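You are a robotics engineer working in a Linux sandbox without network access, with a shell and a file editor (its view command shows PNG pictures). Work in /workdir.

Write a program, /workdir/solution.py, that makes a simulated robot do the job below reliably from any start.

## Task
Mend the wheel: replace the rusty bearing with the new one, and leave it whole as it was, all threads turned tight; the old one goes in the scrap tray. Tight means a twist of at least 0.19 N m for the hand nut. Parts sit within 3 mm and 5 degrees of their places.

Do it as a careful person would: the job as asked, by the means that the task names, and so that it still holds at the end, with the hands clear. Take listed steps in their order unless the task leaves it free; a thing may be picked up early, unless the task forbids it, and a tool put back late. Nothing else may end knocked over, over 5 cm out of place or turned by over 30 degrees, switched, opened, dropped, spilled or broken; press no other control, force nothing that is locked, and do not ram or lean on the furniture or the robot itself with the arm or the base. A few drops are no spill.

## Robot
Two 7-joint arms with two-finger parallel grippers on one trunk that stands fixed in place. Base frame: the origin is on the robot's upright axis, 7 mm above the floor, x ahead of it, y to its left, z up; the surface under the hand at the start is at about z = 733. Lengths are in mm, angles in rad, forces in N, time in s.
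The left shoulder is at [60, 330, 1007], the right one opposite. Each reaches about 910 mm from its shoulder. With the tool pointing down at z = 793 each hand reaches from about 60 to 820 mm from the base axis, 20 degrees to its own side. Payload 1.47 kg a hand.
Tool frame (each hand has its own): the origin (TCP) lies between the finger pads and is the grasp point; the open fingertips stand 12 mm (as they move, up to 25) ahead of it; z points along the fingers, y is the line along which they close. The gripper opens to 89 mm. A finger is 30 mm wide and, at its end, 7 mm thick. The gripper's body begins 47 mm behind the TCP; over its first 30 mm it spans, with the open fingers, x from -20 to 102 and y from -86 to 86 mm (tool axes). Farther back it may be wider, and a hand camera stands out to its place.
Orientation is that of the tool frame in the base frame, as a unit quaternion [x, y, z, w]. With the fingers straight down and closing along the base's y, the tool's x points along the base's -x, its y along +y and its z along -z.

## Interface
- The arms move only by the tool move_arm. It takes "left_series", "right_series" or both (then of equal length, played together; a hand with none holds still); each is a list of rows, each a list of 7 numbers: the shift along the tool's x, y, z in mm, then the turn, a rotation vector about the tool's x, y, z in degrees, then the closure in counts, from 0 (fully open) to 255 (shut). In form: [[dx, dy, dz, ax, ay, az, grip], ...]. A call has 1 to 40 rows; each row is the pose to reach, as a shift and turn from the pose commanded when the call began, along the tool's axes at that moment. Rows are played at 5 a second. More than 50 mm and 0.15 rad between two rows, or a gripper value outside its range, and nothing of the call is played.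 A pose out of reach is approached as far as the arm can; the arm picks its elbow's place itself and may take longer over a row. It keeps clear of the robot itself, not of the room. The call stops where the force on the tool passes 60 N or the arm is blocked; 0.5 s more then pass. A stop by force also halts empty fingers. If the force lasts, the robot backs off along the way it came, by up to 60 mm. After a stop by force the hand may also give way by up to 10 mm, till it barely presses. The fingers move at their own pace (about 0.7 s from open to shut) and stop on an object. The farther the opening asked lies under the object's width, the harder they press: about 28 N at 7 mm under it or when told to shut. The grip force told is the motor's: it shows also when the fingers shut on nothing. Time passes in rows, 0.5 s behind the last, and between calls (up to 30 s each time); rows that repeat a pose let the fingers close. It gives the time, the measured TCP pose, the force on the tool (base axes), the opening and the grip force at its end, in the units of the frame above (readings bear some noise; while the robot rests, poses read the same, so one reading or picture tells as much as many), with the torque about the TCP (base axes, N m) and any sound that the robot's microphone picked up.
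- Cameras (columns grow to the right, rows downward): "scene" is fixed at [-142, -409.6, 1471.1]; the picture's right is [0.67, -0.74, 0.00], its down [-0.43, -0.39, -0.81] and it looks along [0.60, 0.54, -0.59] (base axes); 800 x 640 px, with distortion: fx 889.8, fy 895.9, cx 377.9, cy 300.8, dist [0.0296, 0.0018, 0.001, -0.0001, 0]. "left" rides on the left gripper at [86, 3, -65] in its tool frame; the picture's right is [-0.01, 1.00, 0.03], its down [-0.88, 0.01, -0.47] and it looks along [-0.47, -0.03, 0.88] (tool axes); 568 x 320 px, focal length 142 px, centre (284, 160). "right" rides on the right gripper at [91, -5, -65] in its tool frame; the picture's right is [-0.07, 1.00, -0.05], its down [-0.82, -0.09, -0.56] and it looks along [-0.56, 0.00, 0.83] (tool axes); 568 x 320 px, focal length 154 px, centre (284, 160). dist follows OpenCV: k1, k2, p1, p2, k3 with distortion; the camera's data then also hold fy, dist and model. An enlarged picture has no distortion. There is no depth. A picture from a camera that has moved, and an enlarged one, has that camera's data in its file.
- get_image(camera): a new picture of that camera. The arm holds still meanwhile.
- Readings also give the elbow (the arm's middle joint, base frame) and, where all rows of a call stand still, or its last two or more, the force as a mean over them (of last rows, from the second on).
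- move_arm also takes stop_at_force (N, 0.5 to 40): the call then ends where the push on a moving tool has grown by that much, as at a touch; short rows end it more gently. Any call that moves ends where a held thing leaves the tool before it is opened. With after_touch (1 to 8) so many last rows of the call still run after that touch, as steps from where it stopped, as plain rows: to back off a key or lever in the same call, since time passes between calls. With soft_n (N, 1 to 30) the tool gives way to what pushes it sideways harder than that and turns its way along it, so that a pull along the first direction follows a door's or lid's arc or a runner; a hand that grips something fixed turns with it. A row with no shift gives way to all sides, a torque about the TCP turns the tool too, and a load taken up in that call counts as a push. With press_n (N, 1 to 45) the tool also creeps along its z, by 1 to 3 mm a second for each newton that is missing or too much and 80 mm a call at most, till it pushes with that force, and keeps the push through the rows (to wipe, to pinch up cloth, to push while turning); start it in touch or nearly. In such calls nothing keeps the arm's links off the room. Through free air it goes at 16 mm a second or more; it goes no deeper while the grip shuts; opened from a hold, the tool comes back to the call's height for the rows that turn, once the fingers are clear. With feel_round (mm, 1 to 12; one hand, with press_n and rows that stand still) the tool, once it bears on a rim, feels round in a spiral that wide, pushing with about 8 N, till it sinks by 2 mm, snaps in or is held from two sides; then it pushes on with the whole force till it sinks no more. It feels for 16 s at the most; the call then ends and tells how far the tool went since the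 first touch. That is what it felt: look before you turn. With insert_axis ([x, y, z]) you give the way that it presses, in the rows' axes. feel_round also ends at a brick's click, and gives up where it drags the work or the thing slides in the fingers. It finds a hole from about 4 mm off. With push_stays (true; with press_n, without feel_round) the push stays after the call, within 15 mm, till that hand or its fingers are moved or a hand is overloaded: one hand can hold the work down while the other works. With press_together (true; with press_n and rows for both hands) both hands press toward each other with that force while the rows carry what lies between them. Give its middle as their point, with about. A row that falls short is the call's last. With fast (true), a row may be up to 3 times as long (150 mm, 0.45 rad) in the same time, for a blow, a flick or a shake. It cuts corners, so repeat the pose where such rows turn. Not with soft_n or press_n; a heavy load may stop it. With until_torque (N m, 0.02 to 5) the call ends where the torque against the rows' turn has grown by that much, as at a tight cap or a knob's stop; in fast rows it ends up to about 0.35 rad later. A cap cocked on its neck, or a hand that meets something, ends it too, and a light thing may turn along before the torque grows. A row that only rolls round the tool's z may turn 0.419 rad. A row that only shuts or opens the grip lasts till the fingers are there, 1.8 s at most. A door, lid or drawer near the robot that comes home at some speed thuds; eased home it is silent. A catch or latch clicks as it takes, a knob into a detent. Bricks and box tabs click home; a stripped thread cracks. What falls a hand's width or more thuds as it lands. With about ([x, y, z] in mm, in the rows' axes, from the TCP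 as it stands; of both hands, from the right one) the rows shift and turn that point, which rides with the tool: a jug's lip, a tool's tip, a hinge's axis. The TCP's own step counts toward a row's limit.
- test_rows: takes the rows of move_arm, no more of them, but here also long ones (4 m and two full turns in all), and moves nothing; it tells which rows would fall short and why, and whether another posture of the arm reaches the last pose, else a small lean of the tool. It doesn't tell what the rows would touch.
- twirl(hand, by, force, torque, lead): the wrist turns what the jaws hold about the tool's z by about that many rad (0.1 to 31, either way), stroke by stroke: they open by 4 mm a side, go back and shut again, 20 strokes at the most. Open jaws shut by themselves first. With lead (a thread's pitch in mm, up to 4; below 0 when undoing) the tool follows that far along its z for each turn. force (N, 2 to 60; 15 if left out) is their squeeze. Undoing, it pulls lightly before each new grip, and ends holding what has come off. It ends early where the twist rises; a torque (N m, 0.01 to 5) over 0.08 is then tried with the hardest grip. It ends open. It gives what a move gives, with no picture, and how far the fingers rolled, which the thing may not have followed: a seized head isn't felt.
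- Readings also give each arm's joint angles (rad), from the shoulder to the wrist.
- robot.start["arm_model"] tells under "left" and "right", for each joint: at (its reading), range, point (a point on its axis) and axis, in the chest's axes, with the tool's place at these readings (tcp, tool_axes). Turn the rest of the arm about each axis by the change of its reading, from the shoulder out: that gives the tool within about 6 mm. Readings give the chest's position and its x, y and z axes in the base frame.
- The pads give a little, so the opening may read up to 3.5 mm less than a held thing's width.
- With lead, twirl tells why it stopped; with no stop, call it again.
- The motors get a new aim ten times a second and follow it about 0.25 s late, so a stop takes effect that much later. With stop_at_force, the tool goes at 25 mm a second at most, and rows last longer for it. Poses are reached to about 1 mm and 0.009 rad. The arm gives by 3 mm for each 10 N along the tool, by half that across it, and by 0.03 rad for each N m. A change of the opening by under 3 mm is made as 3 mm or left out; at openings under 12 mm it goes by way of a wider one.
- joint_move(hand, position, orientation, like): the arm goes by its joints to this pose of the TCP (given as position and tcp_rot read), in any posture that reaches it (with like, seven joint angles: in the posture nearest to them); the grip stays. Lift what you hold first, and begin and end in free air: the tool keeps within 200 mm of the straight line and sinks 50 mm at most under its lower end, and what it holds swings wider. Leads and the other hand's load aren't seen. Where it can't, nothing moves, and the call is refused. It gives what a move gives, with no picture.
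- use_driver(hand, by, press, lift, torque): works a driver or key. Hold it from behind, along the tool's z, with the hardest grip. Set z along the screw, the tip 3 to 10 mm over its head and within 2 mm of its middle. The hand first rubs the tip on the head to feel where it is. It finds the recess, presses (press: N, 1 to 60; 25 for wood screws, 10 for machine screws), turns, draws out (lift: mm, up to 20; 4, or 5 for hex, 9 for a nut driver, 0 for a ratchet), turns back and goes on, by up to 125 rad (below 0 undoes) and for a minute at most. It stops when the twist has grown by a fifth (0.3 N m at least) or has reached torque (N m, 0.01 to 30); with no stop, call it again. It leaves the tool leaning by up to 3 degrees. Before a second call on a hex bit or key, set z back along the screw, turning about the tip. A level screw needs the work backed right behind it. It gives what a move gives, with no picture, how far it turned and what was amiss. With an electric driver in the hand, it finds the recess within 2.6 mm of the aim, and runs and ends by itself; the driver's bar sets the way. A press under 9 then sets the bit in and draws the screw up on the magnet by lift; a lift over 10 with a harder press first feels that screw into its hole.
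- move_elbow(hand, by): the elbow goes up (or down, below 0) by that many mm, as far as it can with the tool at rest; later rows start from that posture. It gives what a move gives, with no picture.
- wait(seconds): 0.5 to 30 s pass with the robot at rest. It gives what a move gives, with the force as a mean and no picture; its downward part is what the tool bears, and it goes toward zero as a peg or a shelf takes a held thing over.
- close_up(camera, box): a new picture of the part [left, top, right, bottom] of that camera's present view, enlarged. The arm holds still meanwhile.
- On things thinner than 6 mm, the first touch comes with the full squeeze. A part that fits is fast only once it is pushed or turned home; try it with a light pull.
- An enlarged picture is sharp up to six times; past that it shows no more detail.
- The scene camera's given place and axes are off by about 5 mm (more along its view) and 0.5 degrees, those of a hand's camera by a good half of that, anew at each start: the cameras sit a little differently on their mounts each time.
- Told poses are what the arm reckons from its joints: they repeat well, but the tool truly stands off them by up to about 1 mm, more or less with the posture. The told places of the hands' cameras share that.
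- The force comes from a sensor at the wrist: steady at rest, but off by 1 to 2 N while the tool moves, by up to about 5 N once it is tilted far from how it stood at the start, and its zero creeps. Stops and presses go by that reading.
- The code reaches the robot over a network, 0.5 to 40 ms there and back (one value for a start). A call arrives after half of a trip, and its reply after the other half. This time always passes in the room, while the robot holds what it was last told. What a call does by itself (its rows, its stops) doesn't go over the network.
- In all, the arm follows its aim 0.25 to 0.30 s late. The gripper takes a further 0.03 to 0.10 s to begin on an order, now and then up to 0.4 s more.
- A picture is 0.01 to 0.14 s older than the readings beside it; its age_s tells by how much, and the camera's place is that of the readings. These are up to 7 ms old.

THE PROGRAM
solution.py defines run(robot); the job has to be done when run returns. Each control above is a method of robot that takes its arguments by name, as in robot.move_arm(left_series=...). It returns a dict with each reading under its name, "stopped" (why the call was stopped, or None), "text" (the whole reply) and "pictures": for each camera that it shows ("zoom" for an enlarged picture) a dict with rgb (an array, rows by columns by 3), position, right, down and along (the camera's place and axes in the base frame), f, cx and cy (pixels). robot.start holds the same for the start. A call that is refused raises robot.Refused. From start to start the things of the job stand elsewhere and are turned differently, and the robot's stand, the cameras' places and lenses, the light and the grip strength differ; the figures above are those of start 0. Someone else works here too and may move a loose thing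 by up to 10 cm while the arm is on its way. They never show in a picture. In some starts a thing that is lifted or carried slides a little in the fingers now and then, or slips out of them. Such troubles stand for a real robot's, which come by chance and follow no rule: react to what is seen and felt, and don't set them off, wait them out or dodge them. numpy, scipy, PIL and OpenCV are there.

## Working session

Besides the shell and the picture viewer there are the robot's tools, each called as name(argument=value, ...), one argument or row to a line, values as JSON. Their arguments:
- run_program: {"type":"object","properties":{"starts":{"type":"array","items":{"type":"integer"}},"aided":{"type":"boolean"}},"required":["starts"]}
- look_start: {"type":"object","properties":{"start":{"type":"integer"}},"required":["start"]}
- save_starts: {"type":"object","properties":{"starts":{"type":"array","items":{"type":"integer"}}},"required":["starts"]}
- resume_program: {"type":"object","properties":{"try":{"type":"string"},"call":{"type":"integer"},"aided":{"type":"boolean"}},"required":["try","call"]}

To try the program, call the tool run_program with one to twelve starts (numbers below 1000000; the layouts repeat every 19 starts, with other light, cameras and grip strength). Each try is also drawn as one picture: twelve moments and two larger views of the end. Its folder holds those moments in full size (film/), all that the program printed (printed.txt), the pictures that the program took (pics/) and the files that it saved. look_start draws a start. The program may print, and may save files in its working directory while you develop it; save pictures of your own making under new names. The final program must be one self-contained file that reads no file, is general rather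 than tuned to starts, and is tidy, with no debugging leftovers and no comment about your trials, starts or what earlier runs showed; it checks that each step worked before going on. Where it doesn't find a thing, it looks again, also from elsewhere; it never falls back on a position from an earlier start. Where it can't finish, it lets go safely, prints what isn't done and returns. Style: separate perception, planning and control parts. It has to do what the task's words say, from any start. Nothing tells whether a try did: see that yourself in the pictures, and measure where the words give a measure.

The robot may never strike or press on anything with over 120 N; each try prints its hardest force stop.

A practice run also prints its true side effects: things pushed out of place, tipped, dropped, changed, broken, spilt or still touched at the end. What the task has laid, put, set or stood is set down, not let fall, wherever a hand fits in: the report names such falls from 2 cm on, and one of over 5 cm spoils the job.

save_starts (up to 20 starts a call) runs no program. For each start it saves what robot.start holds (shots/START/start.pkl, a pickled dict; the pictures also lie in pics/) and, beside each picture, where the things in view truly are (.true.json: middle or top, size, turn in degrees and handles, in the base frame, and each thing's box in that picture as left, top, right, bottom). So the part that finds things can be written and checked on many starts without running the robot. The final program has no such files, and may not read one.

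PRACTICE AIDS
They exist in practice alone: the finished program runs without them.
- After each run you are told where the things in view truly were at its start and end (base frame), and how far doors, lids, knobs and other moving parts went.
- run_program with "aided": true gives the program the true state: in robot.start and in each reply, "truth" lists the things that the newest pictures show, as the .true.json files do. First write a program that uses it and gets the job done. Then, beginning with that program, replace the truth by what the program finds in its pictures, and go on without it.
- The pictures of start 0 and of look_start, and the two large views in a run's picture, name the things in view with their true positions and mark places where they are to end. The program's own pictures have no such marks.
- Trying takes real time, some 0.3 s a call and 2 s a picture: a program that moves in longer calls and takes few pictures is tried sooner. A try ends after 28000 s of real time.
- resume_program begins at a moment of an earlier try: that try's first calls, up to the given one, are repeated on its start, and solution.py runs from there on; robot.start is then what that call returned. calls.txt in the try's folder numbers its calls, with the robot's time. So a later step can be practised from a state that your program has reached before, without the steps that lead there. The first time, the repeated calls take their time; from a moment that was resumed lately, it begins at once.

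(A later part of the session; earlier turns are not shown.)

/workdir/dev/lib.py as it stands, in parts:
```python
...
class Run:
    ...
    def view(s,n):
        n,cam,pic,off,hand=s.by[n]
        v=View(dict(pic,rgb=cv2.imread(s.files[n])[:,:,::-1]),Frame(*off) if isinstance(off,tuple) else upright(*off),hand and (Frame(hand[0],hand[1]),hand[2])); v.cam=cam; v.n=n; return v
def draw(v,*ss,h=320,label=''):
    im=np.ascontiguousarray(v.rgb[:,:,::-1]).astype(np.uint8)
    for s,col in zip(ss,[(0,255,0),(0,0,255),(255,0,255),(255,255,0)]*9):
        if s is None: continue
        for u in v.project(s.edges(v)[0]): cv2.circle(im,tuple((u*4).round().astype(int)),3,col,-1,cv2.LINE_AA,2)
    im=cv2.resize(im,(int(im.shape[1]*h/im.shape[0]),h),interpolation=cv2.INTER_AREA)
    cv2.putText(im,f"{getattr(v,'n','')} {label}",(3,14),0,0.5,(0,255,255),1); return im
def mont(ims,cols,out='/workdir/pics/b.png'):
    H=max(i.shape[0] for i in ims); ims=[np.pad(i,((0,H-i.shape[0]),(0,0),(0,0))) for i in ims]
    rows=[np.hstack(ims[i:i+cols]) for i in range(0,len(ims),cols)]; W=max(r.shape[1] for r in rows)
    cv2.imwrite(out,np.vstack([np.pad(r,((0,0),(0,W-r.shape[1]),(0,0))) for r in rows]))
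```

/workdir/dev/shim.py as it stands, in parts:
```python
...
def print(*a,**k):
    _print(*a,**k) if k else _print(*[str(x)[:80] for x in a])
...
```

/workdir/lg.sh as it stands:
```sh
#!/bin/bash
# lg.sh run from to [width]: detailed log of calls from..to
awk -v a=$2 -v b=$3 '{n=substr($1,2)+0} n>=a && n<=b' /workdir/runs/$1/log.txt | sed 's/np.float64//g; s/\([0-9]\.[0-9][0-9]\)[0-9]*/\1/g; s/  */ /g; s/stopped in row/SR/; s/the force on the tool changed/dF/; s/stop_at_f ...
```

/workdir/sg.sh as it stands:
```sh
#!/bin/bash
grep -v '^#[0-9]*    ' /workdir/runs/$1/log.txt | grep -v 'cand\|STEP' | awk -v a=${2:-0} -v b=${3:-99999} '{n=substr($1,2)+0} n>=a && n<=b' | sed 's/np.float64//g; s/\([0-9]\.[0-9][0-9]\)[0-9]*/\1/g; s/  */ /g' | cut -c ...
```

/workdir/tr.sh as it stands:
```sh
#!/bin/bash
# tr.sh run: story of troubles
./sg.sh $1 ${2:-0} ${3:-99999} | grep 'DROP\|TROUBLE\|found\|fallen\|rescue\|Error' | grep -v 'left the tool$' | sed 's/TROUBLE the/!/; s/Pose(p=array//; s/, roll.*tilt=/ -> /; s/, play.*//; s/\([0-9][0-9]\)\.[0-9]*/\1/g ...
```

run_program(
  starts=[2,6,7,15,11,3],
)

```text
start 2: the program ran to its end; ended at 849 s after 704 calls; force stops 0; side effects: hub cap is still touched; picture: runs/020_start2/film.png
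truly, at the start (base frame, mm): tyred wheel middle [613.0, 7.0, 816.0], turned -134.0 degrees; bearing middle [438.0, 132.0, 751.0], turned 46.0 degrees; thrust washer middle [613.0, 7.0, 851.0], turned -134.0 degrees; hand nut middle [613.0, 7.0, 860.0], turned 11.0 degrees; axle cap middle [613.0, 7.0, 876.0], turned -134.0 degrees; rusty bearing middle [613.0, 7.0, 840.0], turned -134.0 degrees; scrap tray top [542.0, -107.0, 745.0], turned 19.0 degrees; scrap tray middle [542.0, -107.0, 755.0], turned 19.0 degrees; leaflet middle [769.0, -207.0, 880.0], turned -130.0 degrees
truly, at the end (base frame, mm): 
ABORT Setback: the cap has slid in the fingers 11 3

start 6: the program ran to its end; ended at 168 s after 167 calls; force stops 0; side effects: the hand isn't clear of hub nut; picture: runs/020_start6/film.png
truly, at the start (base frame, mm): bearing middle [512.0, 58.0, 752.0], turned 39.0 degrees; tyred wheel middle [690.0, 72.0, 820.0], turned -89.0 degrees; bearing middle [690.0, 72.0, 844.0], turned -89.0 degrees; thrust washer middle [690.0, 72.0, 856.0], turned -89.0 degrees; hand nut middle [690.0, 72.0, 865.0], turned 47.0 degrees; axle cap middle [690.0, 72.0, 881.0], turned -89.0 degrees; scrap tray top [720.0, -71.0, 746.0], turned -26.0 degrees
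truly, at the end (base frame, mm): bearing middle [512.0, 58.0, 752.0], turned 39.0 degrees; tyred wheel middle [690.0, 72.0, 820.0], turned -89.0 degrees; bearing middle [690.0, 72.0, 844.0], turned -89.0 degrees; thrust washer middle [690.0, 72.0, 856.0], turned -89.0 degrees; hand nut middle [690.0, 72.0, 865.0], turned 47.0 degrees; axle cap middle [688.0, 109.0, 831.0], turned 45.0 degrees; scrap tray top [720.0, -71.0, 746.0], turned -26.0 degrees; wood block middle [612.0, 163.0, 750.0], turned -144.0 degrees; scrap tray middle [720.0, -71.0, 758.0], turned -26.0 degrees; leaflet middle [937.0, 60.0, 897.0], turned -87.0 degrees
ABORT Setback: the left arm did not get there: None 4 1

start 7: the program ran to its end; ended at 697 s after 567 calls; force stops 1, the hardest at 76 N; side effects: none; picture: runs/020_start7/film.png
truly, at the start (base frame, mm): bearing middle [362.0, -114.0, 747.0], turned -168.0 degrees; tyred wheel middle [483.0, 36.0, 812.0], turned -92.0 degrees; bearing middle [483.0, 36.0, 835.0], turned -92.0 degrees; thrust washer middle [483.0, 36.0, 846.0], turned -92.0 degrees; hand nut middle [483.0, 36.0, 855.0], turned -92.0 degrees; axle cap middle [483.0, 36.0, 871.0], turned -92.0 degrees; scrap tray top [483.0, -96.0, 742.0], turned 13.0 degrees; wood block middle [385.0, 209.0, 745.0], turned -74.0 degrees; scrap tray middle [483.0, -96.0, 754.0], turned 13.0 degrees; leaflet middle [701.0, 15.0, 882.0], turned -89.0 degrees
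truly, at the end (base frame, mm): tyred wheel middle [483.0, 35.0, 812.0], turned -92.0 degrees; bearing middle [483.0, 36.0, 835.0], turned -61.0 degrees; thrust washer middle [483.0, 36.0, 846.0], turned -91.0 degrees; hand nut middle [483.0, 36.0, 855.0], turned -66.0 degrees; axle cap middle [483.0, 36.0, 871.0], turned -95.0 degrees; rusty bearing middle [482.0, -96.0, 751.0], turned -32.0 degrees; scrap tray top [483.0, -96.0, 742.0], turned 13.0 degrees; touch-up caddy middle [402.0, 495.0, 763.0], turned -94.0 degrees; wood block middle [385.0, 209.0, 745.0], turned -74.0 degrees
The wheel is mended. 4 3

start 15: the program ran to its end; ended at 13 s after 16 calls; force stops 0; side effects: none; picture: runs/020_start15/film.png
truly, at the start (base frame, mm): bearing middle [336.0, -132.0, 747.0], turned 32.0 degrees; tyred wheel middle [533.0, -31.0, 813.0], turned -94.0 degrees; bearing middle [533.0, -31.0, 837.0], turned -94.0 degrees; thrust washer middle [533.0, -31.0, 849.0], turned -94.0 degrees; hand nut middle [533.0, -31.0, 857.0], turned -94.0 degrees; axle cap middle [533.0, -31.0, 874.0], turned -94.0 degrees; scrap tray top [519.0, -178.0, 741.0], turned 59.0 degrees; scrap tray middle [519.0, -178.0, 752.0], turned 59.0 degrees; wood block middle [449.0, 114.0, 745.0], turned -78.0 degrees; leaflet middle [741.0, -47.0, 877.0], turned -93.0 degrees
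truly, at the end (base frame, mm): bearing middle [336.0, -132.0, 747.0], turned 32.0 degrees; tyred wheel middle [533.0, -31.0, 813.0], turned -94.0 degrees; bearing middle [533.0, -31.0, 837.0], turned -94.0 degrees; thrust washer middle [533.0, -31.0, 849.0], turned -94.0 degrees; hand nut middle [533.0, -31.0, 857.0], turned -94.0 degrees; axle cap middle [533.0, -31.0, 874.0], turned -94.0 degrees; scrap tray top [519.0, -178.0, 741.0], turned 59.0 degrees; wood block middle [449.0, 114.0, 745.0], turned -78.0 degrees; scrap tray middle [519.0, -178.0, 752.0], turned 59.0 degrees; touch-up caddy middle [553.0, 409.0, 761.0], turned -92.0 degrees; leaflet middle [741.0, -47.0, 877.0], turned -93.0 degrees
ABORT Setback: the right arm did not get there: None 3 0

start 11: the program ran to its end; ended at 738 s after 521 calls; force stops 0; side effects: none; picture: runs/020_start11/film.png
truly, at the start (base frame, mm): tyred wheel middle [534.0, 43.0, 813.0], turned -88.0 degrees; bearing middle [455.0, -111.0, 744.0], turned 128.0 degrees; thrust washer middle [534.0, 43.0, 850.0], turned -88.0 degrees; hand nut middle [534.0, 43.0, 859.0], turned -88.0 degrees; axle cap middle [534.0, 43.0, 876.0], turned -88.0 degrees; rusty bearing middle [534.0, 43.0, 838.0], turned -88.0 degrees; scrap tray top [559.0, -99.0, 738.0], turned 97.0 degrees; wood block middle [428.0, 192.0, 741.0], turned -55.0 degrees; scrap tray middle [559.0, -99.0, 748.0], turned 97.0 degrees; leaflet middle [739.0, 69.0, 867.0], turned -96.0 degrees
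truly, at the end (base frame, mm): 
The wheel is mended. 7 4

start 3: the program ran to its end; ended at 723 s after 612 calls; force stops 0; side effects: none; picture: runs/020_start3/film.png
truly, at the start (base frame, mm): bearing middle [390.0, -25.0, 742.0], turned 157.0 degrees; tyred wheel middle [613.0, 33.0, 809.0], turned -133.0 degrees; bearing middle [613.0, 33.0, 833.0], turned -133.0 degrees; thrust washer middle [613.0, 33.0, 844.0], turned -133.0 degrees; hand nut middle [613.0, 33.0, 854.0], turned 49.0 degrees; axle cap middle [613.0, 33.0, 870.0], turned -133.0 degrees; scrap tray top [516.0, 100.0, 736.0], turned -51.0 degrees; scrap tray middle [516.0, 100.0, 748.0], turned -51.0 degrees
truly, at the end (base frame, mm): tyred wheel middle [613.0, 32.0, 809.0], turned -133.0 degrees; bearing middle [613.0, 33.0, 833.0], turned -144.0 degrees; thrust washer middle [614.0, 33.0, 844.0], turned -133.0 degrees; hand nut middle [613.0, 33.0, 853.0], turned 82.0 degrees; axle cap middle [613.0, 33.0, 870.0], turned -129.0 degrees; rusty bearing middle [516.0, 99.0, 746.0], turned -162.0 degrees; scrap tray top [516.0, 100.0, 736.0], turned -51.0 degrees; door middle [289.0, -913.0, 991.0], turned to 0.0 degrees (shut 0.0, open 100.0)
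truly, parts that move: door turns from 0 (shut) to 100 (open) degrees: 0 at the start, 0 to 0 on the way, 0 at the end
The wheel is mended. 6 5
```

```bash
cd /workdir && for s in 2 6 7 11 3; do echo == $s; ./tr.sh 020_start$s | grep -v 'left the tool $' | sed '1d' | cut -c1-80; done; ./lg.sh 020_start15 4 6 400 | grep 'move_ r' | head -1 | cut -c1-330; grep -h 'N *\(and\|,\|;\)\|60 N\|passed' runs/020_start7/log.txt | head -2 | cut -c1-300
```

```text
== 2
#90 DROP cap
#133 found cap [574 14 825] [ 0. 0. -1.] 0.90
#143 fallen cap [574 13 827] [ 0.2 -0.7 1.38] [ 0.0 -0.0 -1. ] 0.9 3
#143 rescue ([572, 13, 856]), heading=-7.65, tilt=-20 -> (-20), width=(24), pl
#148 ! left arm: None 
#217 DROP nut
#293 DROP new bearing
#375 found new bearing [497 45 757] [ 0.3 -0.8 -0.46] 0.65
#409 found cap [533 6.7 751 ] [-0.2 -0.2 0.95] 0.67
#419 fallen new bearing [497 45 759] [ 0.2 -0.2 2.2 ] [ 0.3 -0.7 -0.48] 0.6 3
#419 rescue ([493, 63, 773]), heading=103, tilt=-20 -> (40), width=(41), p
#440 fallen cap [534 6.1 752 ] [ 0.5 -0.5 0.7 ] [-0.1 0.1 0.97] 0.6 3
#440 rescue ([526, 5.56, 771]), heading=4.18, tilt=22 -> (15), width=(24)
#444 ! fingers shut to 19 mm, not 24 
#456 fallen cap [529 7.9 751] [-4.9 1.8 -0.55] [-0.1 0.1 0.98] 0.6 3
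#456 rescue ([517, 7.1 , 768]), heading=-175, tilt=0 -> (5.61), width=(24)
#461 ! fingers shut to 19 mm, not 24 
#475 fallen cap [529 10 750] [ 0.2 2.2 -1.3 ] [-0.0 0.3 0.95] 0.6 3
#475 rescue ([524, 25, 769]), heading=-71, tilt=60 -> (41), width=(24), pl
#636 ! cap is not where it was 
#644 found cap [489 0.0 751] [0. 0. 1.] 0.74
#648 ! cap is not where it was 
#656 found cap [488 -0.4 751] [0. 0. 1.] 0.73
#668 ! cap has slid in the fingers 
#686 ! cap has slid in the fingers 
#704 ! cap has slid in the fingers 
== 6
#84 DROP cap
#125 found cap [687 109 835] [-0.0 0.0 1. ] 0.74
#135 fallen cap [687 109 831] [ 0.8 0.4 -3.66] [ 0.0 -0.0 -1. ] 0.9 3
#135 rescue ([688 , 111, 861]), heading=-95, tilt=-20 -> (-20), width=(25), 
#137 ! left arm: None 
#150 fallen cap [688 109 831] [0.2 0.1 0.08] [ 0.0 -0. -1. ] 0.9 3
#150 rescue ([688, 111, 861]), heading=-95, tilt=-20 -> (-20), width=(25), 
#152 ! left arm: None 
#165 fallen cap [687 109 831 ] [-0.4 0.1 -0.29] [-0.0 0.0 -1. ] 0.9 3
#165 rescue ([687, 112, 858]), heading=-91, tilt=-20 -> (-19), width=(25), 
#167 ! left arm: None 
== 7
#194 DROP spacer
#219 DROP rusty bearing
#235 ! left arm:  5 (left hand): the force on the tool passed its limit at 76 N 
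#265 found rusty bearing [476 28 868] [-0.5 -0.7 0.51] 0.75
#275 fallen rusty bearing [477 29 867] [ 0.3 1. -0.78] [-0.5 -0.7 0.51] 0.7 3
#275 rescue ([475 , 26 , 885]), heading=-113, tilt=0 -> (52), width=(40)
#413 DROP nut
#452 found nut [393 120 744] [0.0 0. 1. ] 0.44
== 11
#85 ! cap met something on its way down 
#87 DROP cap
#98 found cap [406 44 744] [ 0. -0. -1.] 0.96
#181 DROP washer
#194 found washer [354 -50 736] [0. 0. 1.] 0.94
#204 ! left arm: None 
#205 DROP rusty bearing
#303 ! fingers shut to 0 mm, not 37 
#309 ! nut is not where it was 
#319 found nut [368 -55 740] [0. 0. 1.] 0.71
#328 DROP nut
#341 found nut [367 -55 740] [0. 0. 1.] 0.72
== 3
#82 DROP cap
#176 DROP nut
#211 found nut [712 157 739] [-0.0 -0. 1. ] 0.60
#233 DROP upper bearing
#246 found upper bearing [726 286 741] [ 0. -0. -1.] 0.83
#254 DROP wheel
#279 DROP spacer
#308 found spacer [545 255 746] [0.3 0.9 0.01] 0.75
#318 fallen spacer [534 235 735] [-10 -19 -11] [0.1 0.9 0. ] 0.0 3
#318 ! spacer is not where it seemed to be 
#346 found spacer [531 204 746] [-0.3 -0.9 -0.02] 0.74
#356 fallen spacer [531 204 745] [ 0.1 -0.1 -0.87] [-0.3 -0.9 -0. ] 0.7 3
#356 rescue ([525, 186, 763]), heading=-108, tilt=-20 -> (52), width=(26), 
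#5 move_ r t=7.8 p=[ 436.7 -305.9 1053.3] h=-109.6 tl=14.4 F=[0.1,-0.3,0.0] Mz=-0.01 o=88.8 q=[-1.3 2.7 -3.1] ["right hand out of reach,approached as far as the arm can: row 10 (row 10: the arm would meet the robot's body; short by 5.0 mm and 0.14 rad)"]
#235    move_ l t=300.5 p=[476.   32.5 867.8] h=-28.1 tl=36.2 F=[-0.4, 0.0, -1.9] Mz=-0.05 o=32.9 q=[ 1.1 -0.1 -0.8]  ['stopped in row 5 (left hand): the force on the tool passed its limit at 76 N (the readings are from after the stop)']
#235 TROUBLE the left arm did not get there: stopped in row 5 (left hand): the force on the tool passed its limit at 76 N (the readings are from after the stop); the commanded pose is now the measured one 
```

```bash
cd /workdir && g(){ ./lg.sh 020_start$1 $2 $3 420 | grep move_ | sed 's/ Mz=[^ ]*//; s/[a-z]* hand out of reach,approached as far as the arm can//; s/move_ . t=[0-9.]*//; s/(1 is at the shoulder)//' | cut -c1-${4:-200}; }; g 6 137 137; g 2 148 148; g 11 204 204; g 11 83 85 100; g 7 231 234 90; cat > /tmp/a.py <<'E'
exec(open('/workdir/dev/lib.py').read())
r=Run('020_start2')
ns=[434,437,440,648]+[n for n in r.by if 657<n<669][1::2]
mont([draw(r.view(n),h=170) for n in ns],6)
for f in glob.glob('/workdir/shots/*/start.pkl'):
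    st=pickle.load(open(f,'rb'))
    for h in ('left','right'):
        q=st[h+'_joint angles']
        if abs(q[6]+2.45)>0.35 or abs(q[5]-1.67)>0.3: print(f.split('/')[-2],h,st[h+'_position'],np.round(q,1))
E
python /tmp/a.py
```

```text
#137  p=[686.1 111.5 912. ] h=-38.0 tl=-10.0 F=[0.5,0.2,0.1] o=34.5 q=[-0.1 1.7 -0.3] [': row 1 (row 1: the arm is stretched; short by 2.0 mm and 0.07 rad)']
#148  p=[576.9 12.4 873.7] h=-7.8 tl=-21.6 F=[-6.5,-0.2,-13.1] o=22.9 q=[0.1 1.7 0.4] 
#204  p=[555.3 -59.3 922.1] h=-65.5 tl=-0.1 F=[0.3,-0.2,-0.5] o=43.6 q=[-1.2 1.6 0. ] [': row 7 (row 7: joint 1 at its end ; short by 24.0 mm and 0.14 rad)']
#83  p=[533.8 42.3 915.8] h=-31.2 tl=-0.1 F=[0.1,-0.2,0.0] o=25.6 q=[ 0.4 1.1 -0.2] ['heard: pop']
#84  p=[423.1 103.7 802.1] h=38.1 tl=0.3 F=[0.2,-0.1,0.2] o=25.6 q=[0.4 0.6 0.9] 
#85  p=[422.4 103.6 787.7] h=38.0 tl=0.3 F=[0.3,-0.1,0.3] o=25.6 q=[0.4 0.6 0.9] {'saf': 3.0} ['SR 1
#231  p=[480.1 38.2 815.6] h=-35.0 tl=40.0 F=[1.4,0.3,-0.2] o=54.8 q=[ 0.5 -0.5 -0.5] {'sa
#232  p=[480.2 38.1 811.2] h=-35.0 tl=40.0 F=[1.0,-0.2,0.0] o=54.8 q=[ 0.5 -0.5 -0.5] {'sa
#233  p=[479.9 37.5 811.4] h=-35.0 tl=40.0 F=[1.1,-0.5,0.0] o=40.7 q=[ 0.5 -0.5 -0.5] 
#234  p=[480.2 37.6 907.2] h=-34.9 tl=39.9 F=[1.2,-0.1,-0.4] o=40.7 q=[ 0.5 -0.1 -0.4] 
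1 right [385.1, -70.3, 1062.4] [ 0.7 -0.2 -0.   2.  -0.   1.4 -2.5]
```

View /workdir/pics/b.png

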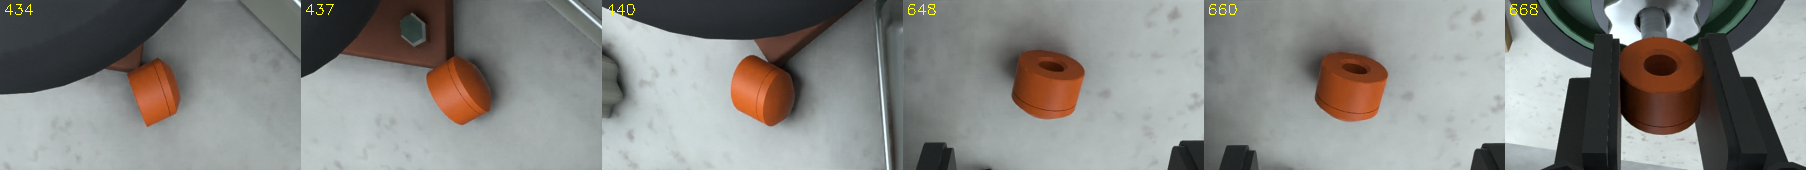

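```bash
cd /workdir && wc -l src/*.py && cat build.sh && cat src/00_head.py src/10_shapes.py
```

```text
    78 src/00_head.py
   189 src/10_shapes.py
   300 src/11_view.py
   169 src/12_bench.py
    71 src/20_planning.py
   342 src/21_site.py
   146 src/30_control.py
   159 src/31_hand.py
   627 src/40_job.py
  2081 total
#!/bin/bash
# build.sh [run call] : development build ; build.sh final : clean build
cd /workdir
if [ "$1" = final ]; then cat src/*.py | grep -v '^ *dbg(' > solution.py; python -m py_compile solution.py; exit; fi
cat src/*.py dev/shim.py > solution.py
if [ -n "$1" ]; then python -c "
import base64,zlib
print('RESUME=($2,',repr(base64.b64encode(zlib.compress(open('runs/$1/state_$2.pkl','rb').read())).decode()),')')" >> solution.py; else echo 'RESUME=None' >> solution.py; fi
[ -n "$3" ] && cat $3 >> solution.py
python -m py_compile solution.py
"""Mend the cart wheel: take the axle's stack apart, swap the rusty bearing, build it up again.

Lengths are in mm and angles in degrees. The file has four parts: perception (pictures to
poses), planning (grips, free places and paths), control (arm motion) and the job itself.
"""
import contextlib
import itertools
from dataclasses import dataclass, field, replace
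from functools import cache, cached_property

import cv2
import numpy as np
from scipy import ndimage
from scipy.optimize import least_squares
from scipy.spatial.transform import Rotation

UP = np.array([0.0, 0.0, 1.0])
FLAT = np.eye(3)[:2]
FULL_OPENING = 88.8


class Trouble(Exception):
    """A step did not work."""


def unit(v):
    return v / (np.linalg.norm(v, axis=-1, keepdims=True) + 1e-12)


def wrap(angle, period=360.0):
    return (angle + period / 2) % period - period / 2


def turn(vector):
    """Rotation matrix of a rotation vector."""
    return Rotation.from_rotvec(np.asarray(vector, float), degrees=True).as_matrix()


def bearing_of(v):
    return float(np.degrees(np.arctan2(v[1], v[0])))


def flat_distance(a, b):
    return np.hypot(a[..., 0] - b[..., 0], a[..., 1] - b[..., 1])


def tip_reach(opening):
    """How far the fingertips stand ahead of the TCP at this opening."""
    return float(np.interp(opening, [0, 19, 30, 40, 50.7, 60.7, 74.7, 88.8],
                           [24.5, 25, 24.8, 24, 22.6, 20.6, 17.1, 12]))


@dataclass(frozen=True)
class Frame:
    """A rigid pose: origin p, and axes as the columns of R."""
    p: np.ndarray
    R: np.ndarray

    def __matmul__(self, other):
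        return Frame(self.p + self.R @ other.p, self.R @ other.R)

    def inverse(self):
        return Frame(-self.R.T @ self.p, self.R.T)

    def outer(self, points):
        return np.asarray(points, float) @ self.R.T + self.p

    def inner(self, points):
        return (np.asarray(points, float) - self.p) @ self.R

    def shifted(self, by):
        return Frame(self.p + by, self.R)


def upright(x, y, z):
    return Frame(np.array([x, y, z], float), np.eye(3))


# ======================================================================================
# Perception: what the parts look like
# ======================================================================================

def quads(grid):
    """The four-cornered faces between the points of a grid."""
    return np.stack([grid[:-1, :-1], grid[:-1, 1:], grid[1:, 1:], grid[1:, :-1]], axis=2).reshape(-1, 4, 3)


class Shape:
    """A turned part about its z axis, at its drawn size, with its foot at z = 0.

    sections are its closed (r, z) outlines. creases are the circles (r, z) that show as edges.
    rounds show only where the view grazes them. walls (r, z from, z to) show as straight outlines.
    One more number makes a crease or a wall wavy.
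    """
    GRAIN = 0.25
    LOBES = 8
    STEPS = np.cumsum(np.linspace(0.4, 3.0, 90))

    def __init__(self, sections, creases, rounds=(), walls=()):
        self.sections = [np.array(section, float) for section in sections]
        self.creases = [(*crease, 0.0)[:3] for crease in creases]
        self.rounds, self.walls = list(rounds), [(*wall, 0.0)[:4] for wall in walls]
        self.radius, self.height = np.vstack(self.sections).max(axis=0)
        solid = np.zeros((int(self.height / self.GRAIN) + 6, int(self.radius / self.GRAIN) + 4), np.uint8)
        for section in self.sections:
            cv2.fillPoly(solid, [np.round(section / self.GRAIN + [0, 2]).astype(np.int32)], 1)
        self.solid = cv2.erode(solid, np.ones((5, 5), np.uint8)) > 0

    def moved(self, foot, flipped=False):
        """The same part with its lower end at another height, perhaps upside down."""
        def at(z):
            return foot + (self.height - z if flipped else z)
        return Shape([[(r, at(z)) for r, z in section] for section in self.sections],
                     [(r, at(z), wave) for r, z, wave in self.creases],
                     [(r, at(z)) for r, z in self.rounds],
                     [(r, at(a), at(b), wave) for r, a, b, wave in self.walls])

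    @staticmethod
    def joined(shown, screens=()):
        """Parts on one axis as one shape. screens hide edges but show none of their own."""
        return Shape([section for shape in (*shown, *screens) for section in shape.sections],
                     [crease for shape in shown for crease in shape.creases],
                     [circle for shape in shown for circle in shape.rounds],
                     [wall for shape in shown for wall in shape.walls])

    @cached_property
    def hull(self):
        return np.vstack([self.circle(r, z)[0] for section in self.sections for r, z in section])

    @cached_property
    def surfaces(self):
        """Each ring-shaped surface, as small faces with four corners."""
        a = np.linspace(0, 2 * np.pi, 24 + int(self.radius / 2))
        strips = []
        for section in self.sections:
            for start, end in zip(section, np.roll(section, -1, axis=0)):
                r, z = np.linspace(start, end, int(np.linalg.norm(end - start) / 6) + 2).T[..., None]
                strips.append(quads(np.stack([r * np.cos(a), r * np.sin(a), z + 0 * a], axis=-1)))
        return strips

    @cached_property
    def _gaps(self):
        return ndimage.distance_transform_edt(~np.pad(self.solid, (0, 160)), self.GRAIN) - 0.5

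    def gap(self, points):
        """How far these points are from the part, up to some 40 mm."""
        cells = np.array([points[:, 2] + 0.5, np.hypot(points[:, 0], points[:, 1])]) / self.GRAIN
        return ndimage.map_coordinates(self._gaps, cells, order=0, mode="nearest")

    def _meets(self, points, directions, steps):
        q = points[:, None] + directions[:, None] * steps[:, None]
        rows = np.clip(q[..., 2] / self.GRAIN + 2.5, 0, self.solid.shape[0] - 1).astype(int)
        cols = np.minimum(np.hypot(q[..., 0], q[..., 1]) / self.GRAIN + 0.5, self.solid.shape[1] - 1)
        return self.solid[rows, cols.astype(int)].any(axis=1)

    def shows(self, points, eye):
        farthest = np.linalg.norm(points, axis=1).max(initial=0) + np.hypot(self.radius, self.height)
        return ~self._meets(points, unit(eye - points), self.STEPS[self.STEPS < farthest])

    @classmethod
    @cache
    def circle(cls, r, z, wave=0.0, count=None):
        count = count or (96 if wave else int(np.clip(3 * r, 28, 110)))
        a = np.linspace(0, 2 * np.pi, count, endpoint=False) + np.array([[0.0], [1e-3]])
        radius = r + wave * np.cos(cls.LOBES * a)
        points = np.stack([radius * np.cos(a), radius * np.sin(a), np.full_like(a, z)], axis=-1)
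        return points[0], unit(points[1] - points[0])

    def outline(self, eye):
        """Points on the edges that show from eye, and the edges' directions there."""
        pieces = [self.circle(*crease) for crease in self.creases]
        for r, z in self.rounds:
            points, along = self.circle(r, z)
            grazed = ~self._meets(points, unit(points - eye), self.STEPS[:18])
            pieces.append((points[grazed], along[grazed]))
        for r, low, high, wave in self.walls:
            ring, along = self.circle(r, 0, wave, 360)
            facing = np.cross(along, eye - ring)[:, 2] > 0
            line = np.linspace(low * UP, high * UP, int(abs(high - low) / 2) + 3)[1:-1]
            pieces += [(point + line, 0 * line + UP) for point in ring[facing != np.roll(facing, 1)]]
        points, along = (np.vstack(column) for column in zip(*pieces))
        shown = self.shows(points, eye)
        return points[shown], along[shown]

    @cached_property
    def _skin(self):
        section = self.sections[0]
        rings = [a + (b - a) * t for a, b in zip(section, np.roll(section, -1, axis=0))
                 for t in np.linspace(0, 1, int(np.linalg.norm(b - a) / 2.5) + 2)[1:-1]]
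        points = np.vstack([self.circle(r, z)[0] for r, z in rings])
        return points[np.linspace(0, len(points) - 1, 200).astype(int)]

    def skin(self, eye):
        """Points on the first section's surface that show from eye."""
        return self._skin[self.shows(self._skin, eye)]


class Wires:
    """A shape that is given by straight edges alone."""

    def __init__(self, segments, spacing):
        ends = np.array(segments, float)
        runs = [np.linspace(a, b, max(3, int(np.linalg.norm(b - a) / spacing))) for a, b in ends]
        self.points = np.vstack(runs)
        self.along = np.vstack([np.tile(unit(run[-1] - run[0]), (len(run), 1)) for run in runs])

    def outline(self, eye):
        return self.points, self.along


BEARING = Shape([[(11.3, 0), (21.2, 0), (22, 0.8), (22, 9), (17.4, 9), (17.4, 17.8), (15.4, 20), (11.3, 20),
                  (10.4, 18.9), (10.4, 1.2)]],
                creases=[(12.7, 0), (16.3, 0), (10.4, 1.2), (21.9, 0.8), (21.9, 9), (17.4, 17.8), (15.1, 20),
                         (12.5, 20), (10.4, 18.9)],
                walls=[(22, 0.8, 9), (17.4, 9, 17.8)])
SPACER = Shape([[(11.3, 0), (14, 0.4), (14, 29.2), (11.3, 29.6), (10.5, 28), (10.5, 1.6)]],
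               creases=[(13.9, 0.6), (11.3, 0), (13.9, 29), (11.3, 29.6)], walls=[(14, 0.6, 29)])
WHEEL = Shape([[(19.7, 0), (24.8, 0), (24.8, 23), (53.7, 23), (53.7, 13.5), (57, 12.7), (68, 11.5), (74.4, 18),
                (75, 26), (74.4, 34), (68, 40.5), (57, 39.3), (53.7, 38.5), (53.7, 29), (24.8, 29), (24.8, 52),
                (19.7, 52), (17.8, 49.9), (17.8, 2.1)]],
              creases=[(57, 39.3), (53.7, 38.2), (17.8, 49.9), (24.6, 52), (57, 12.7), (53.7, 13.8), (17.8, 2.1),
                       (24.6, 0)],
              rounds=[(74.4, 34), (74.4, 18)])
WASHER = Shape([[(10.8, 0), (25.9, 0), (25.9, 4), (10.8, 4)]],
               creases=[], rounds=[(25.8, 0.2), (25.8, 3.8), (10.8, 0.2), (10.8, 3.8)])
NUT = Shape([[(6.9, 0), (17, 0), (17, 13), (6.9, 13)]],
            creases=[(6.9, 0.3), (6.9, 12.7), (18, 0.7, 1.65), (18, 12.3, 1.65)], walls=[(18, 0.7, 12.3, 1.65)])
CAP = Shape([[(5, 0), (13, 0), (13, 16), (9, 18.3), (5, 19.5), (0, 20), (0, 15), (5, 15)]],
            creases=[(13, 0.7), (12.85, 15.9), (5, 0.5)], rounds=[(9, 18.3), (5, 19.5)], walls=[(13, 0.7, 16)])
AXLE = Shape([[(0, 0), (15, 0), (15, 45), (10, 45), (10, 114), (6, 117.7), (6, 124), (4.7, 125.4), (4.7, 144.3),
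               (3.4, 146), (0, 146)]],
             creases=[(9.9, 113.9), (4.7, 144.3)], walls=[(10, 45, 114), (4.7, 126, 144)])
FINGERS = Wires([[(x0, side * y0, z0), (x1, side * y1, z1)] for side in (-1, 1) for (x0, y0, z0), (x1, y1, z1) in [
    ((15, 47.2, 10.8), (15, 50.8, 10.8)), ((11, 44.4, 11.2), (-11, 44.4, 11.2)),
    ((-14.9, 44.4, 6), (-14.9, 44.4, -20)), ((15, 51.75, 9), (15, 51.75, -2))]], spacing=0.5)
TRAY = Wires([np.array([(0.5, -0.4, 0), (0.5, 0.4, 0)]) @ turn([0, 0, a]) for a in (0, 90, 180, 270)], spacing=0.06)
TRAY_HEIGHT, TRAY_FLOOR = 30.0, 4.0
RUSTY = 0.35


@dataclass(frozen=True)
class Seat:
    """A place in the stack: the part's shape, its foot's height over the bench, which way up it sits."""
    name: str
    shape: Shape
    foot: float
    flipped: bool = False

    @property
    def mounted(self):
        return self.shape.moved(self.foot, self.flipped)


SEATS = {seat.name: seat for seat in (
    Seat("lower bearing", BEARING, 45), Seat("spacer", SPACER, 65), Seat("wheel", WHEEL, 54),
    Seat("upper bearing", BEARING, 95, True), Seat("washer", WASHER, 115), Seat("nut", NUT, 119.5),
    Seat("cap", CAP, 133))}
WHOLE_STACK = Shape.joined([AXLE] + [seat.mounted for seat in SEATS.values() if seat.shape is not NUT],
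                           screens=[SEATS["nut"].mounted])


@cache
def built_up(names):
    """The axle with the parts of these seats on it."""
    return Shape.joined([AXLE] + [SEATS[name].mounted for name in names])
```

```bash
cd /workdir && cat src/11_view.py
```

```text
# ======================================================================================
# Perception: pictures, and fitting shapes to them
# ======================================================================================

def tones_of(rgb):
    """Brightness, warmth and greenness, on a logarithmic scale."""
    logs = np.log(rgb + 6)
    return np.stack([logs.mean(axis=-1), logs[..., 0] - logs[..., 2], logs[..., 1] - logs.mean(axis=-1)], axis=-1)


class View:
    """A picture with its camera. mount is the camera's true pose in its told one.

    hand is the tool frame and the opening of the gripper that the camera rides on. Once the view has been
    told what to expect, depth is each pixel's distance and strange how unlike its colour is to that.
    """

    def __init__(self, picture, mount=upright(0, 0, 0), hand=None):
        axes = np.column_stack([picture[key] for key in ("right", "down", "along")])
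        self.told = Frame(np.asarray(picture["position"], float), axes)
        self.frame = self.told @ mount
        self.focal = float(picture["f"]), float(picture.get("fy", picture["f"]))
        self.centre = float(picture["cx"]) - 0.5, float(picture["cy"]) - 0.5
        self.bend = [float(k) for k in picture.get("dist", (0, 0))[:2]]
        self.rgb = np.asarray(picture["rgb"], np.float32)
        self.size = np.array(self.rgb.shape[1::-1])
        self.lab = cv2.cvtColor(self.rgb / 255, cv2.COLOR_RGB2Lab)
        self.smooth = cv2.GaussianBlur(self.lab, (0, 0), 0.9)
        self.hand = hand
        self.depth = self.strange = None
        self._fields = {}

    def _pixels(self, x, y, z):
        x, y = x / np.maximum(z, 1), y / np.maximum(z, 1)
        if any(self.bend):
            r2 = np.minimum(x * x + y * y, 1)
            x, y = np.stack([x, y]) * (1 + self.bend[0] * r2 + self.bend[1] * r2 ** 2)
        return x * self.focal[0] + self.centre[0], y * self.focal[1] + self.centre[1]

    def project(self, points):
        return np.stack(self._pixels(*np.moveaxis(self.frame.inner(points), -1, 0)), axis=-1)

    def pixels_per_mm(self, point):
        return self.focal[0] / max(self.frame.inner(point)[2], 20.0)

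    def frames(self, pixels):
        return ((pixels > 1) & (pixels < self.size - 2)).all(axis=-1)

    def sees(self, points):
        """Which points lie in the picture and not behind the camera's own gripper."""
        seen = self.frames(self.project(points))
        if self.hand:
            tool, opening = self.hand
            half, tip = opening / 2, tip_reach(opening)
            eye = tool.inner(self.frame.p)
            rays = tool.inner(points) - eye + 1e-9
            for box in ([(-17, half, tip - 50), (17, half + 11, tip + 1)],
                        [(-17, -half - 11, tip - 50), (17, -half, tip + 1)],
                        [(-22, -half - 45, -120), (22, half + 45, tip - 42)]):
                ends = np.stack([(np.array(corner) - eye) / rays for corner in box])
                enter, leave = ends.min(axis=0).max(axis=-1), ends.max(axis=0).min(axis=-1)
                seen = seen & ~((enter < leave) & (enter > 0) & (enter < 1))
        return seen

    def expect(self, surfaces):
        """Take note of the known things, given as evenly coloured surfaces of four-cornered faces."""
        faces, materials = np.vstack(surfaces), np.repeat(np.arange(len(surfaces)), [len(faces) for faces in surfaces])
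        distances, corners = self.frame.inner(faces)[..., 2], self.project(faces)
        shown = (distances.min(axis=1) > 20) & ((corners.max(axis=1) > 0) & (corners.min(axis=1) < self.size)).all(axis=1)
        canvas = np.full((*self.rgb.shape[:2], 2), (0, 9999), np.float32)
        for i in sorted(np.flatnonzero(shown), key=lambda i: -distances[i].mean()):
            cv2.fillConvexPoly(canvas, np.round(corners[i]).astype(np.int32), (int(materials[i]), distances[i].max()))
        tones, odd = tones_of(cv2.GaussianBlur(self.rgb, (0, 0), 1.5)), np.zeros(canvas.shape[:2], np.float32)
        for material in np.unique(canvas[..., 0]):
            area = canvas[..., 0] == material
            odd[area] = np.linalg.norm((tones[area] - np.median(tones[area], axis=0)) / [0.5, 0.2, 0.13], axis=1)
        self.depth, self.strange = canvas[..., 1].copy(), odd ** 4 / (1 + odd ** 4)
        return self

    def probe(self, image, points, shifts):
        """For each shift of the points: the image's values there, and which of them nothing expected hides."""
        x, y, z = np.float32(self.frame.inner(points).T[:, None]) + np.float32((shifts @ self.frame.R).T[..., None])
        maps = self._pixels(x, y, z)
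        shown = np.ones(z.shape, bool) if self.depth is None else z < cv2.remap(self.depth, *maps, cv2.INTER_NEAREST) + 2
        return cv2.remap(image, *maps, cv2.INTER_LINEAR), shown

    @staticmethod
    def sample(image, pixels):
        grid = np.clip(pixels, -9, 9999).astype(np.float32).reshape(-1, pixels.shape[-2], 2)
        values = cv2.remap(image, grid, None, cv2.INTER_LINEAR, borderMode=cv2.BORDER_REPLICATE)
        return values.reshape(pixels.shape[:-1] + image.shape[2:])

    def colours(self, points):
        return self.sample(self.rgb, self.project(points))

    def edge_field(self, blur):
        """Each pixel's edge direction as a doubled angle, weak and strong edges counting alike."""
        blur = round(max(blur, 0.7), 1)
        if blur not in self._fields:
            lab = cv2.GaussianBlur(self.lab, (0, 0), blur)
            gx, gy = (cv2.Sobel(lab, cv2.CV_32F, *order) * (blur / 8) for order in ((1, 0), (0, 1)))
            xx, yy, xy = (gx * gx).sum(axis=-1), (gy * gy).sum(axis=-1), (gx * gy).sum(axis=-1)
            self._fields[blur] = np.dstack([xx - yy, 2 * xy]) / (xx + yy + 1.0)[..., None]
        return self._fields[blur]

    def normals(self, points, along):
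        t = unit(self.project(points + 0.1 * along) - self.project(points))
        return np.stack([t[..., 1], -t[..., 0]], axis=-1)

    def agreement(self, points, along, shifts, blur):
        """How well the picture's edges run along these edges, for each of their shifts (-1 to 1)."""
        if len(points) < 12:
            return np.zeros(len(shifts))
        if (len(shifts) > 400 or blur > 1.2) and len(points) > 120:
            points, along = points[::len(points) // 60], along[::len(points) // 60]
        edges = self.edge_field(blur * self.pixels_per_mm(points.mean(axis=0)))
        n = self.normals(points, along)
        doubled = np.stack([n[:, 0] ** 2 - n[:, 1] ** 2, 2 * n[:, 0] * n[:, 1]], axis=-1)
        weights = np.ones(len(points)) if self.depth is None else np.exp(4 * doubled @ doubled.T).sum(axis=1) ** -0.7
        scores = []
        for batch in np.array_split(shifts, len(shifts) // 2000 + 1):
            values, shown = self.probe(edges, points, batch)
            agreed = sum((values[..., i] * shown) @ np.float32(doubled[:, i] * weights) for i in (0, 1))
            scores.append(agreed / (0.4 * weights.sum() + 0.6 * (shown @ np.float32(weights))))
        return np.concatenate(scores)


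class Match:
    """A shape's edge points, each paired with the picture's edge that lies within reach mm across it."""

    def __init__(self, view, points, along, reach):
        self.view, self.points = view, points
        self.pixels_per_mm = view.pixels_per_mm(points.mean(axis=0))
        self.normals = view.normals(points, along)
        span = max(2.0, reach * self.pixels_per_mm)
        steps = np.linspace(-span, span, 2 * int(2 * span) + 1)
        n = self.normals[:, None]
        line = view.project(points)[:, None] + n * steps[:, None]
        across, beside = (np.linalg.norm(view.sample(view.smooth, line + d) - view.sample(view.smooth, line - d), axis=-1)
                          for d in (n, n[..., ::-1] * [1, -1]))
        peaks = np.zeros(across.shape, bool)
        peaks[:, 1:-1] = (across[:, 1:-1] >= across[:, :-2]) & (across[:, 1:-1] > across[:, 2:])
        strength = np.maximum(across - beside, 0) * peaks
        best = np.arange(len(points)), (np.sqrt(strength) * np.exp(-(steps / span) ** 2)).argmax(axis=1)
        shown = view.probe(view.rgb, points, np.zeros((1, 3)))[1][0]
        self.pixels, self.weights = line[best], shown * strength[best] ** 2 / (strength[best] ** 2 + 9.0)

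    @staticmethod
    def all_in(views, guess, reach):
        edges = [(view, *guess.edges(view)) for view in views]
        return [Match(view, points, along, reach) for view, points, along in edges if len(points) >= 12]

    def misfit(self, points):
        return self.weights * ((self.view.project(points) - self.pixels) * self.normals).sum(axis=1) / self.pixels_per_mm


@dataclass(frozen=True)
class Sighting:
    """A shape at a pose and size, and how well pictures bear that out."""
    shape: object
    frame: Frame
    scale: float
    score: float = 0.0

    @property
    def axis(self):
        return self.frame.R[:, 2]

    @property
    def middle(self):
        return self.frame.p + self.axis * self.shape.height * self.scale / 2

    def edges(self, view):
        points, along = self.shape.outline(self.frame.inner(view.frame.p) / self.scale)
        points, along = self.frame.outer(points * self.scale), along @ self.frame.R.T
        seen = view.frames(view.project(points)) if self.shape is FINGERS else view.sees(points)
        return points[seen], along[seen]

    def skin(self, view):
        points = self.frame.outer(self.shape.skin(self.frame.inner(view.frame.p) / self.scale) * self.scale)
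        return points[view.sees(points)]

    def rating(self, view, shifts, blur):
        """The edges' agreement at each shift, marked down where the view shows just what it expects."""
        scores = view.agreement(*self.edges(view), shifts, blur)
        if view.depth is None or not scores.any():
            return scores
        skin = np.vstack([self.middle, self.skin(view)])
        strange, shown = view.probe(view.strange, skin[::len(skin) // 30 + 1], shifts)
        return scores * np.minimum(0.5 + (strange * shown).sum(axis=1) / (shown.sum(axis=1) + 1), 1)

    def warmth(self, view):
        """High for rust, brass and the orange cap; about zero for steel and black."""
        points = self.skin(view)
        if not len(points):
            return 0.0
        red, _, blue = np.log(view.colours(points) + 5).T
        return float(np.percentile(red - blue, 75))

    def turned(self, vector):
        """The same, turned about its middle."""
        R = turn(vector)
        return replace(self, frame=Frame(self.middle + R @ (self.frame.p - self.middle), R @ self.frame.R))


def lattice(axes, reach, step):
    """Shifts on a grid along the given axes, up to reach either way."""
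    ticks = np.arange(-int(reach / step), int(reach / step) + 1) * step
    return np.array(list(itertools.product(ticks, repeat=len(axes)))) @ np.array(axes, float)


def scan(views, guesses, shifts, blur):
    """Each guess at its best shift, the best first."""
    found = []
    for guess in guesses:
        scores = np.mean([guess.rating(view, shifts, blur) for view in views], axis=0)
        found.append(replace(guess, frame=guess.frame.shifted(shifts[scores.argmax()]), score=float(scores.max())))
    return sorted(found, key=lambda sighting: -sighting.score)


def scored(views, guess):
    scores = [guess.rating(view, np.zeros((1, 3)), 0.4)[0] for view in views]
    return replace(guess, score=float(np.mean(scores)))


def refine(views, guess, shifts=(), turns=(), resize=False, reaches=(1.8, 1.2, 0.8, 0.6)):
    """Pull a guess onto the pictures' edges; it may shift along and turn about the given axes."""
    shifts, turns = np.reshape(shifts, (-1, 3)), np.reshape(turns, (-1, 3))
    a, b = len(shifts), len(shifts) + len(turns)
    for reach in reaches:
        matches = Match.all_in(views, guess, reach)
        if not matches:
            break
        origin = guess.frame.p

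        def carry(points, x):
            return origin + x[:a] @ shifts + (1 + x[b:].sum() / 50) * (points - origin) @ turn(x[a:b] @ turns).T

        def misfit(x):
            return np.concatenate([0.03 * x] + [match.misfit(carry(match.points, x)) for match in matches])

        x = least_squares(misfit, np.zeros(b + resize), loss="cauchy", f_scale=reach / 4, max_nfev=15).x
        guess = replace(guess, frame=Frame(carry(origin, x), turn(x[a:b] @ turns) @ guess.frame.R),
                        scale=guess.scale * (1 + x[b:].sum() / 50))
    return scored(views, guess)


def mount_from_fingers(views):
    """The error of a hand camera's told place, from where its own open fingers show."""
    tool = views[0].hand[0]
    guess = scan(views, [Sighting(FINGERS, tool, 1.0)], lattice(np.eye(3), 9, 1.2), 0.7)[0]
    fingers = refine(views, guess, np.eye(3), reaches=(1.0, 0.7, 0.5))
    if fingers.score < 0.6:
        raise Trouble("the fingers do not show against what is behind them")
    return views[0].told.inverse() @ views[0].frame.shifted(tool.p - fingers.frame.p)


def mount_from_stack(finger_views, stack_views, stack, mount):
    """A hand camera's whole pose error. With several views, the place and size of the stack are fitted too."""
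    fingers = Sighting(FINGERS, finger_views[0].hand[0], 1.0)

    def remount(x):
        for view in finger_views + stack_views:
            view.frame = view.told @ Frame(x[:3], turn(x[3:6]))
        return replace(stack, frame=upright(x[6], x[7], stack.frame.p[2]), scale=x[8] / 100) if len(x) > 6 else stack

    x = np.array([*mount.p, 0, 0, 0] + [*stack.frame.p[:2], 100 * stack.scale] * (len(stack_views) > 1))
    for reach in (1.8, 1.2, 0.8, 0.6):
        before = scan(stack_views, [remount(x)], lattice(FLAT, 12 * (reach > 1.5), 1.0), 1.0)[0]
        on_fingers, on_stack = Match.all_in(finger_views, fingers, 0.6), Match.all_in(stack_views, before, reach)

        def misfit(x):
            now = remount(x)
            return np.concatenate([0.5 * x[3:6]] + [match.misfit(match.points) for match in on_fingers] + [
                match.misfit(now.frame.p + (match.points - before.frame.p) * now.scale / before.scale)
                for match in on_stack])

        x = least_squares(misfit, x, loss="soft_l1", f_scale=reach / 6, max_nfev=20).x
    return Frame(x[:3], turn(x[3:6])), scored(stack_views, remount(x))


def spot_wheel(views):
    """A first, rough foot of the axle: a green disc in a dark tyre under an orange cap."""
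    feet = np.array(list(itertools.product(range(250, 860, 7), range(-450, 451, 7), (722, 739, 756))), float)
    disc, tyre = Shape.circle(43, 83)[0][::9], Shape.circle(64, 90)[0][::9]
    total = np.zeros(len(feet))
    for view in views:
        rgb = cv2.GaussianBlur(view.rgb, (0, 0), 1.0) / np.median(view.rgb, axis=(0, 1))
        red, green, blue = np.log(rgb + 0.05).transpose(2, 0, 1)
        likeness = [np.clip((green - red) / 0.3, 0, 1), np.clip((-0.3 - np.maximum(red, green)) / 0.3, 0, 1),
                    np.clip((red - blue - 0.4) / 0.6, 0, 1)]
        for batch in np.array_split(np.arange(len(feet)), 4):
            parts = []
            for image, points in zip(likeness, (disc, tyre, np.array([[0, 0, 140.0]]))):
                pixels = view.project(feet[batch, None] + points)
                parts.append((view.sample(image.astype(np.float32), pixels) * view.frames(pixels)).mean(axis=1))
            total[batch] += parts[0] * parts[1] * (1 + parts[2])
    return feet[total.argmax()]
```

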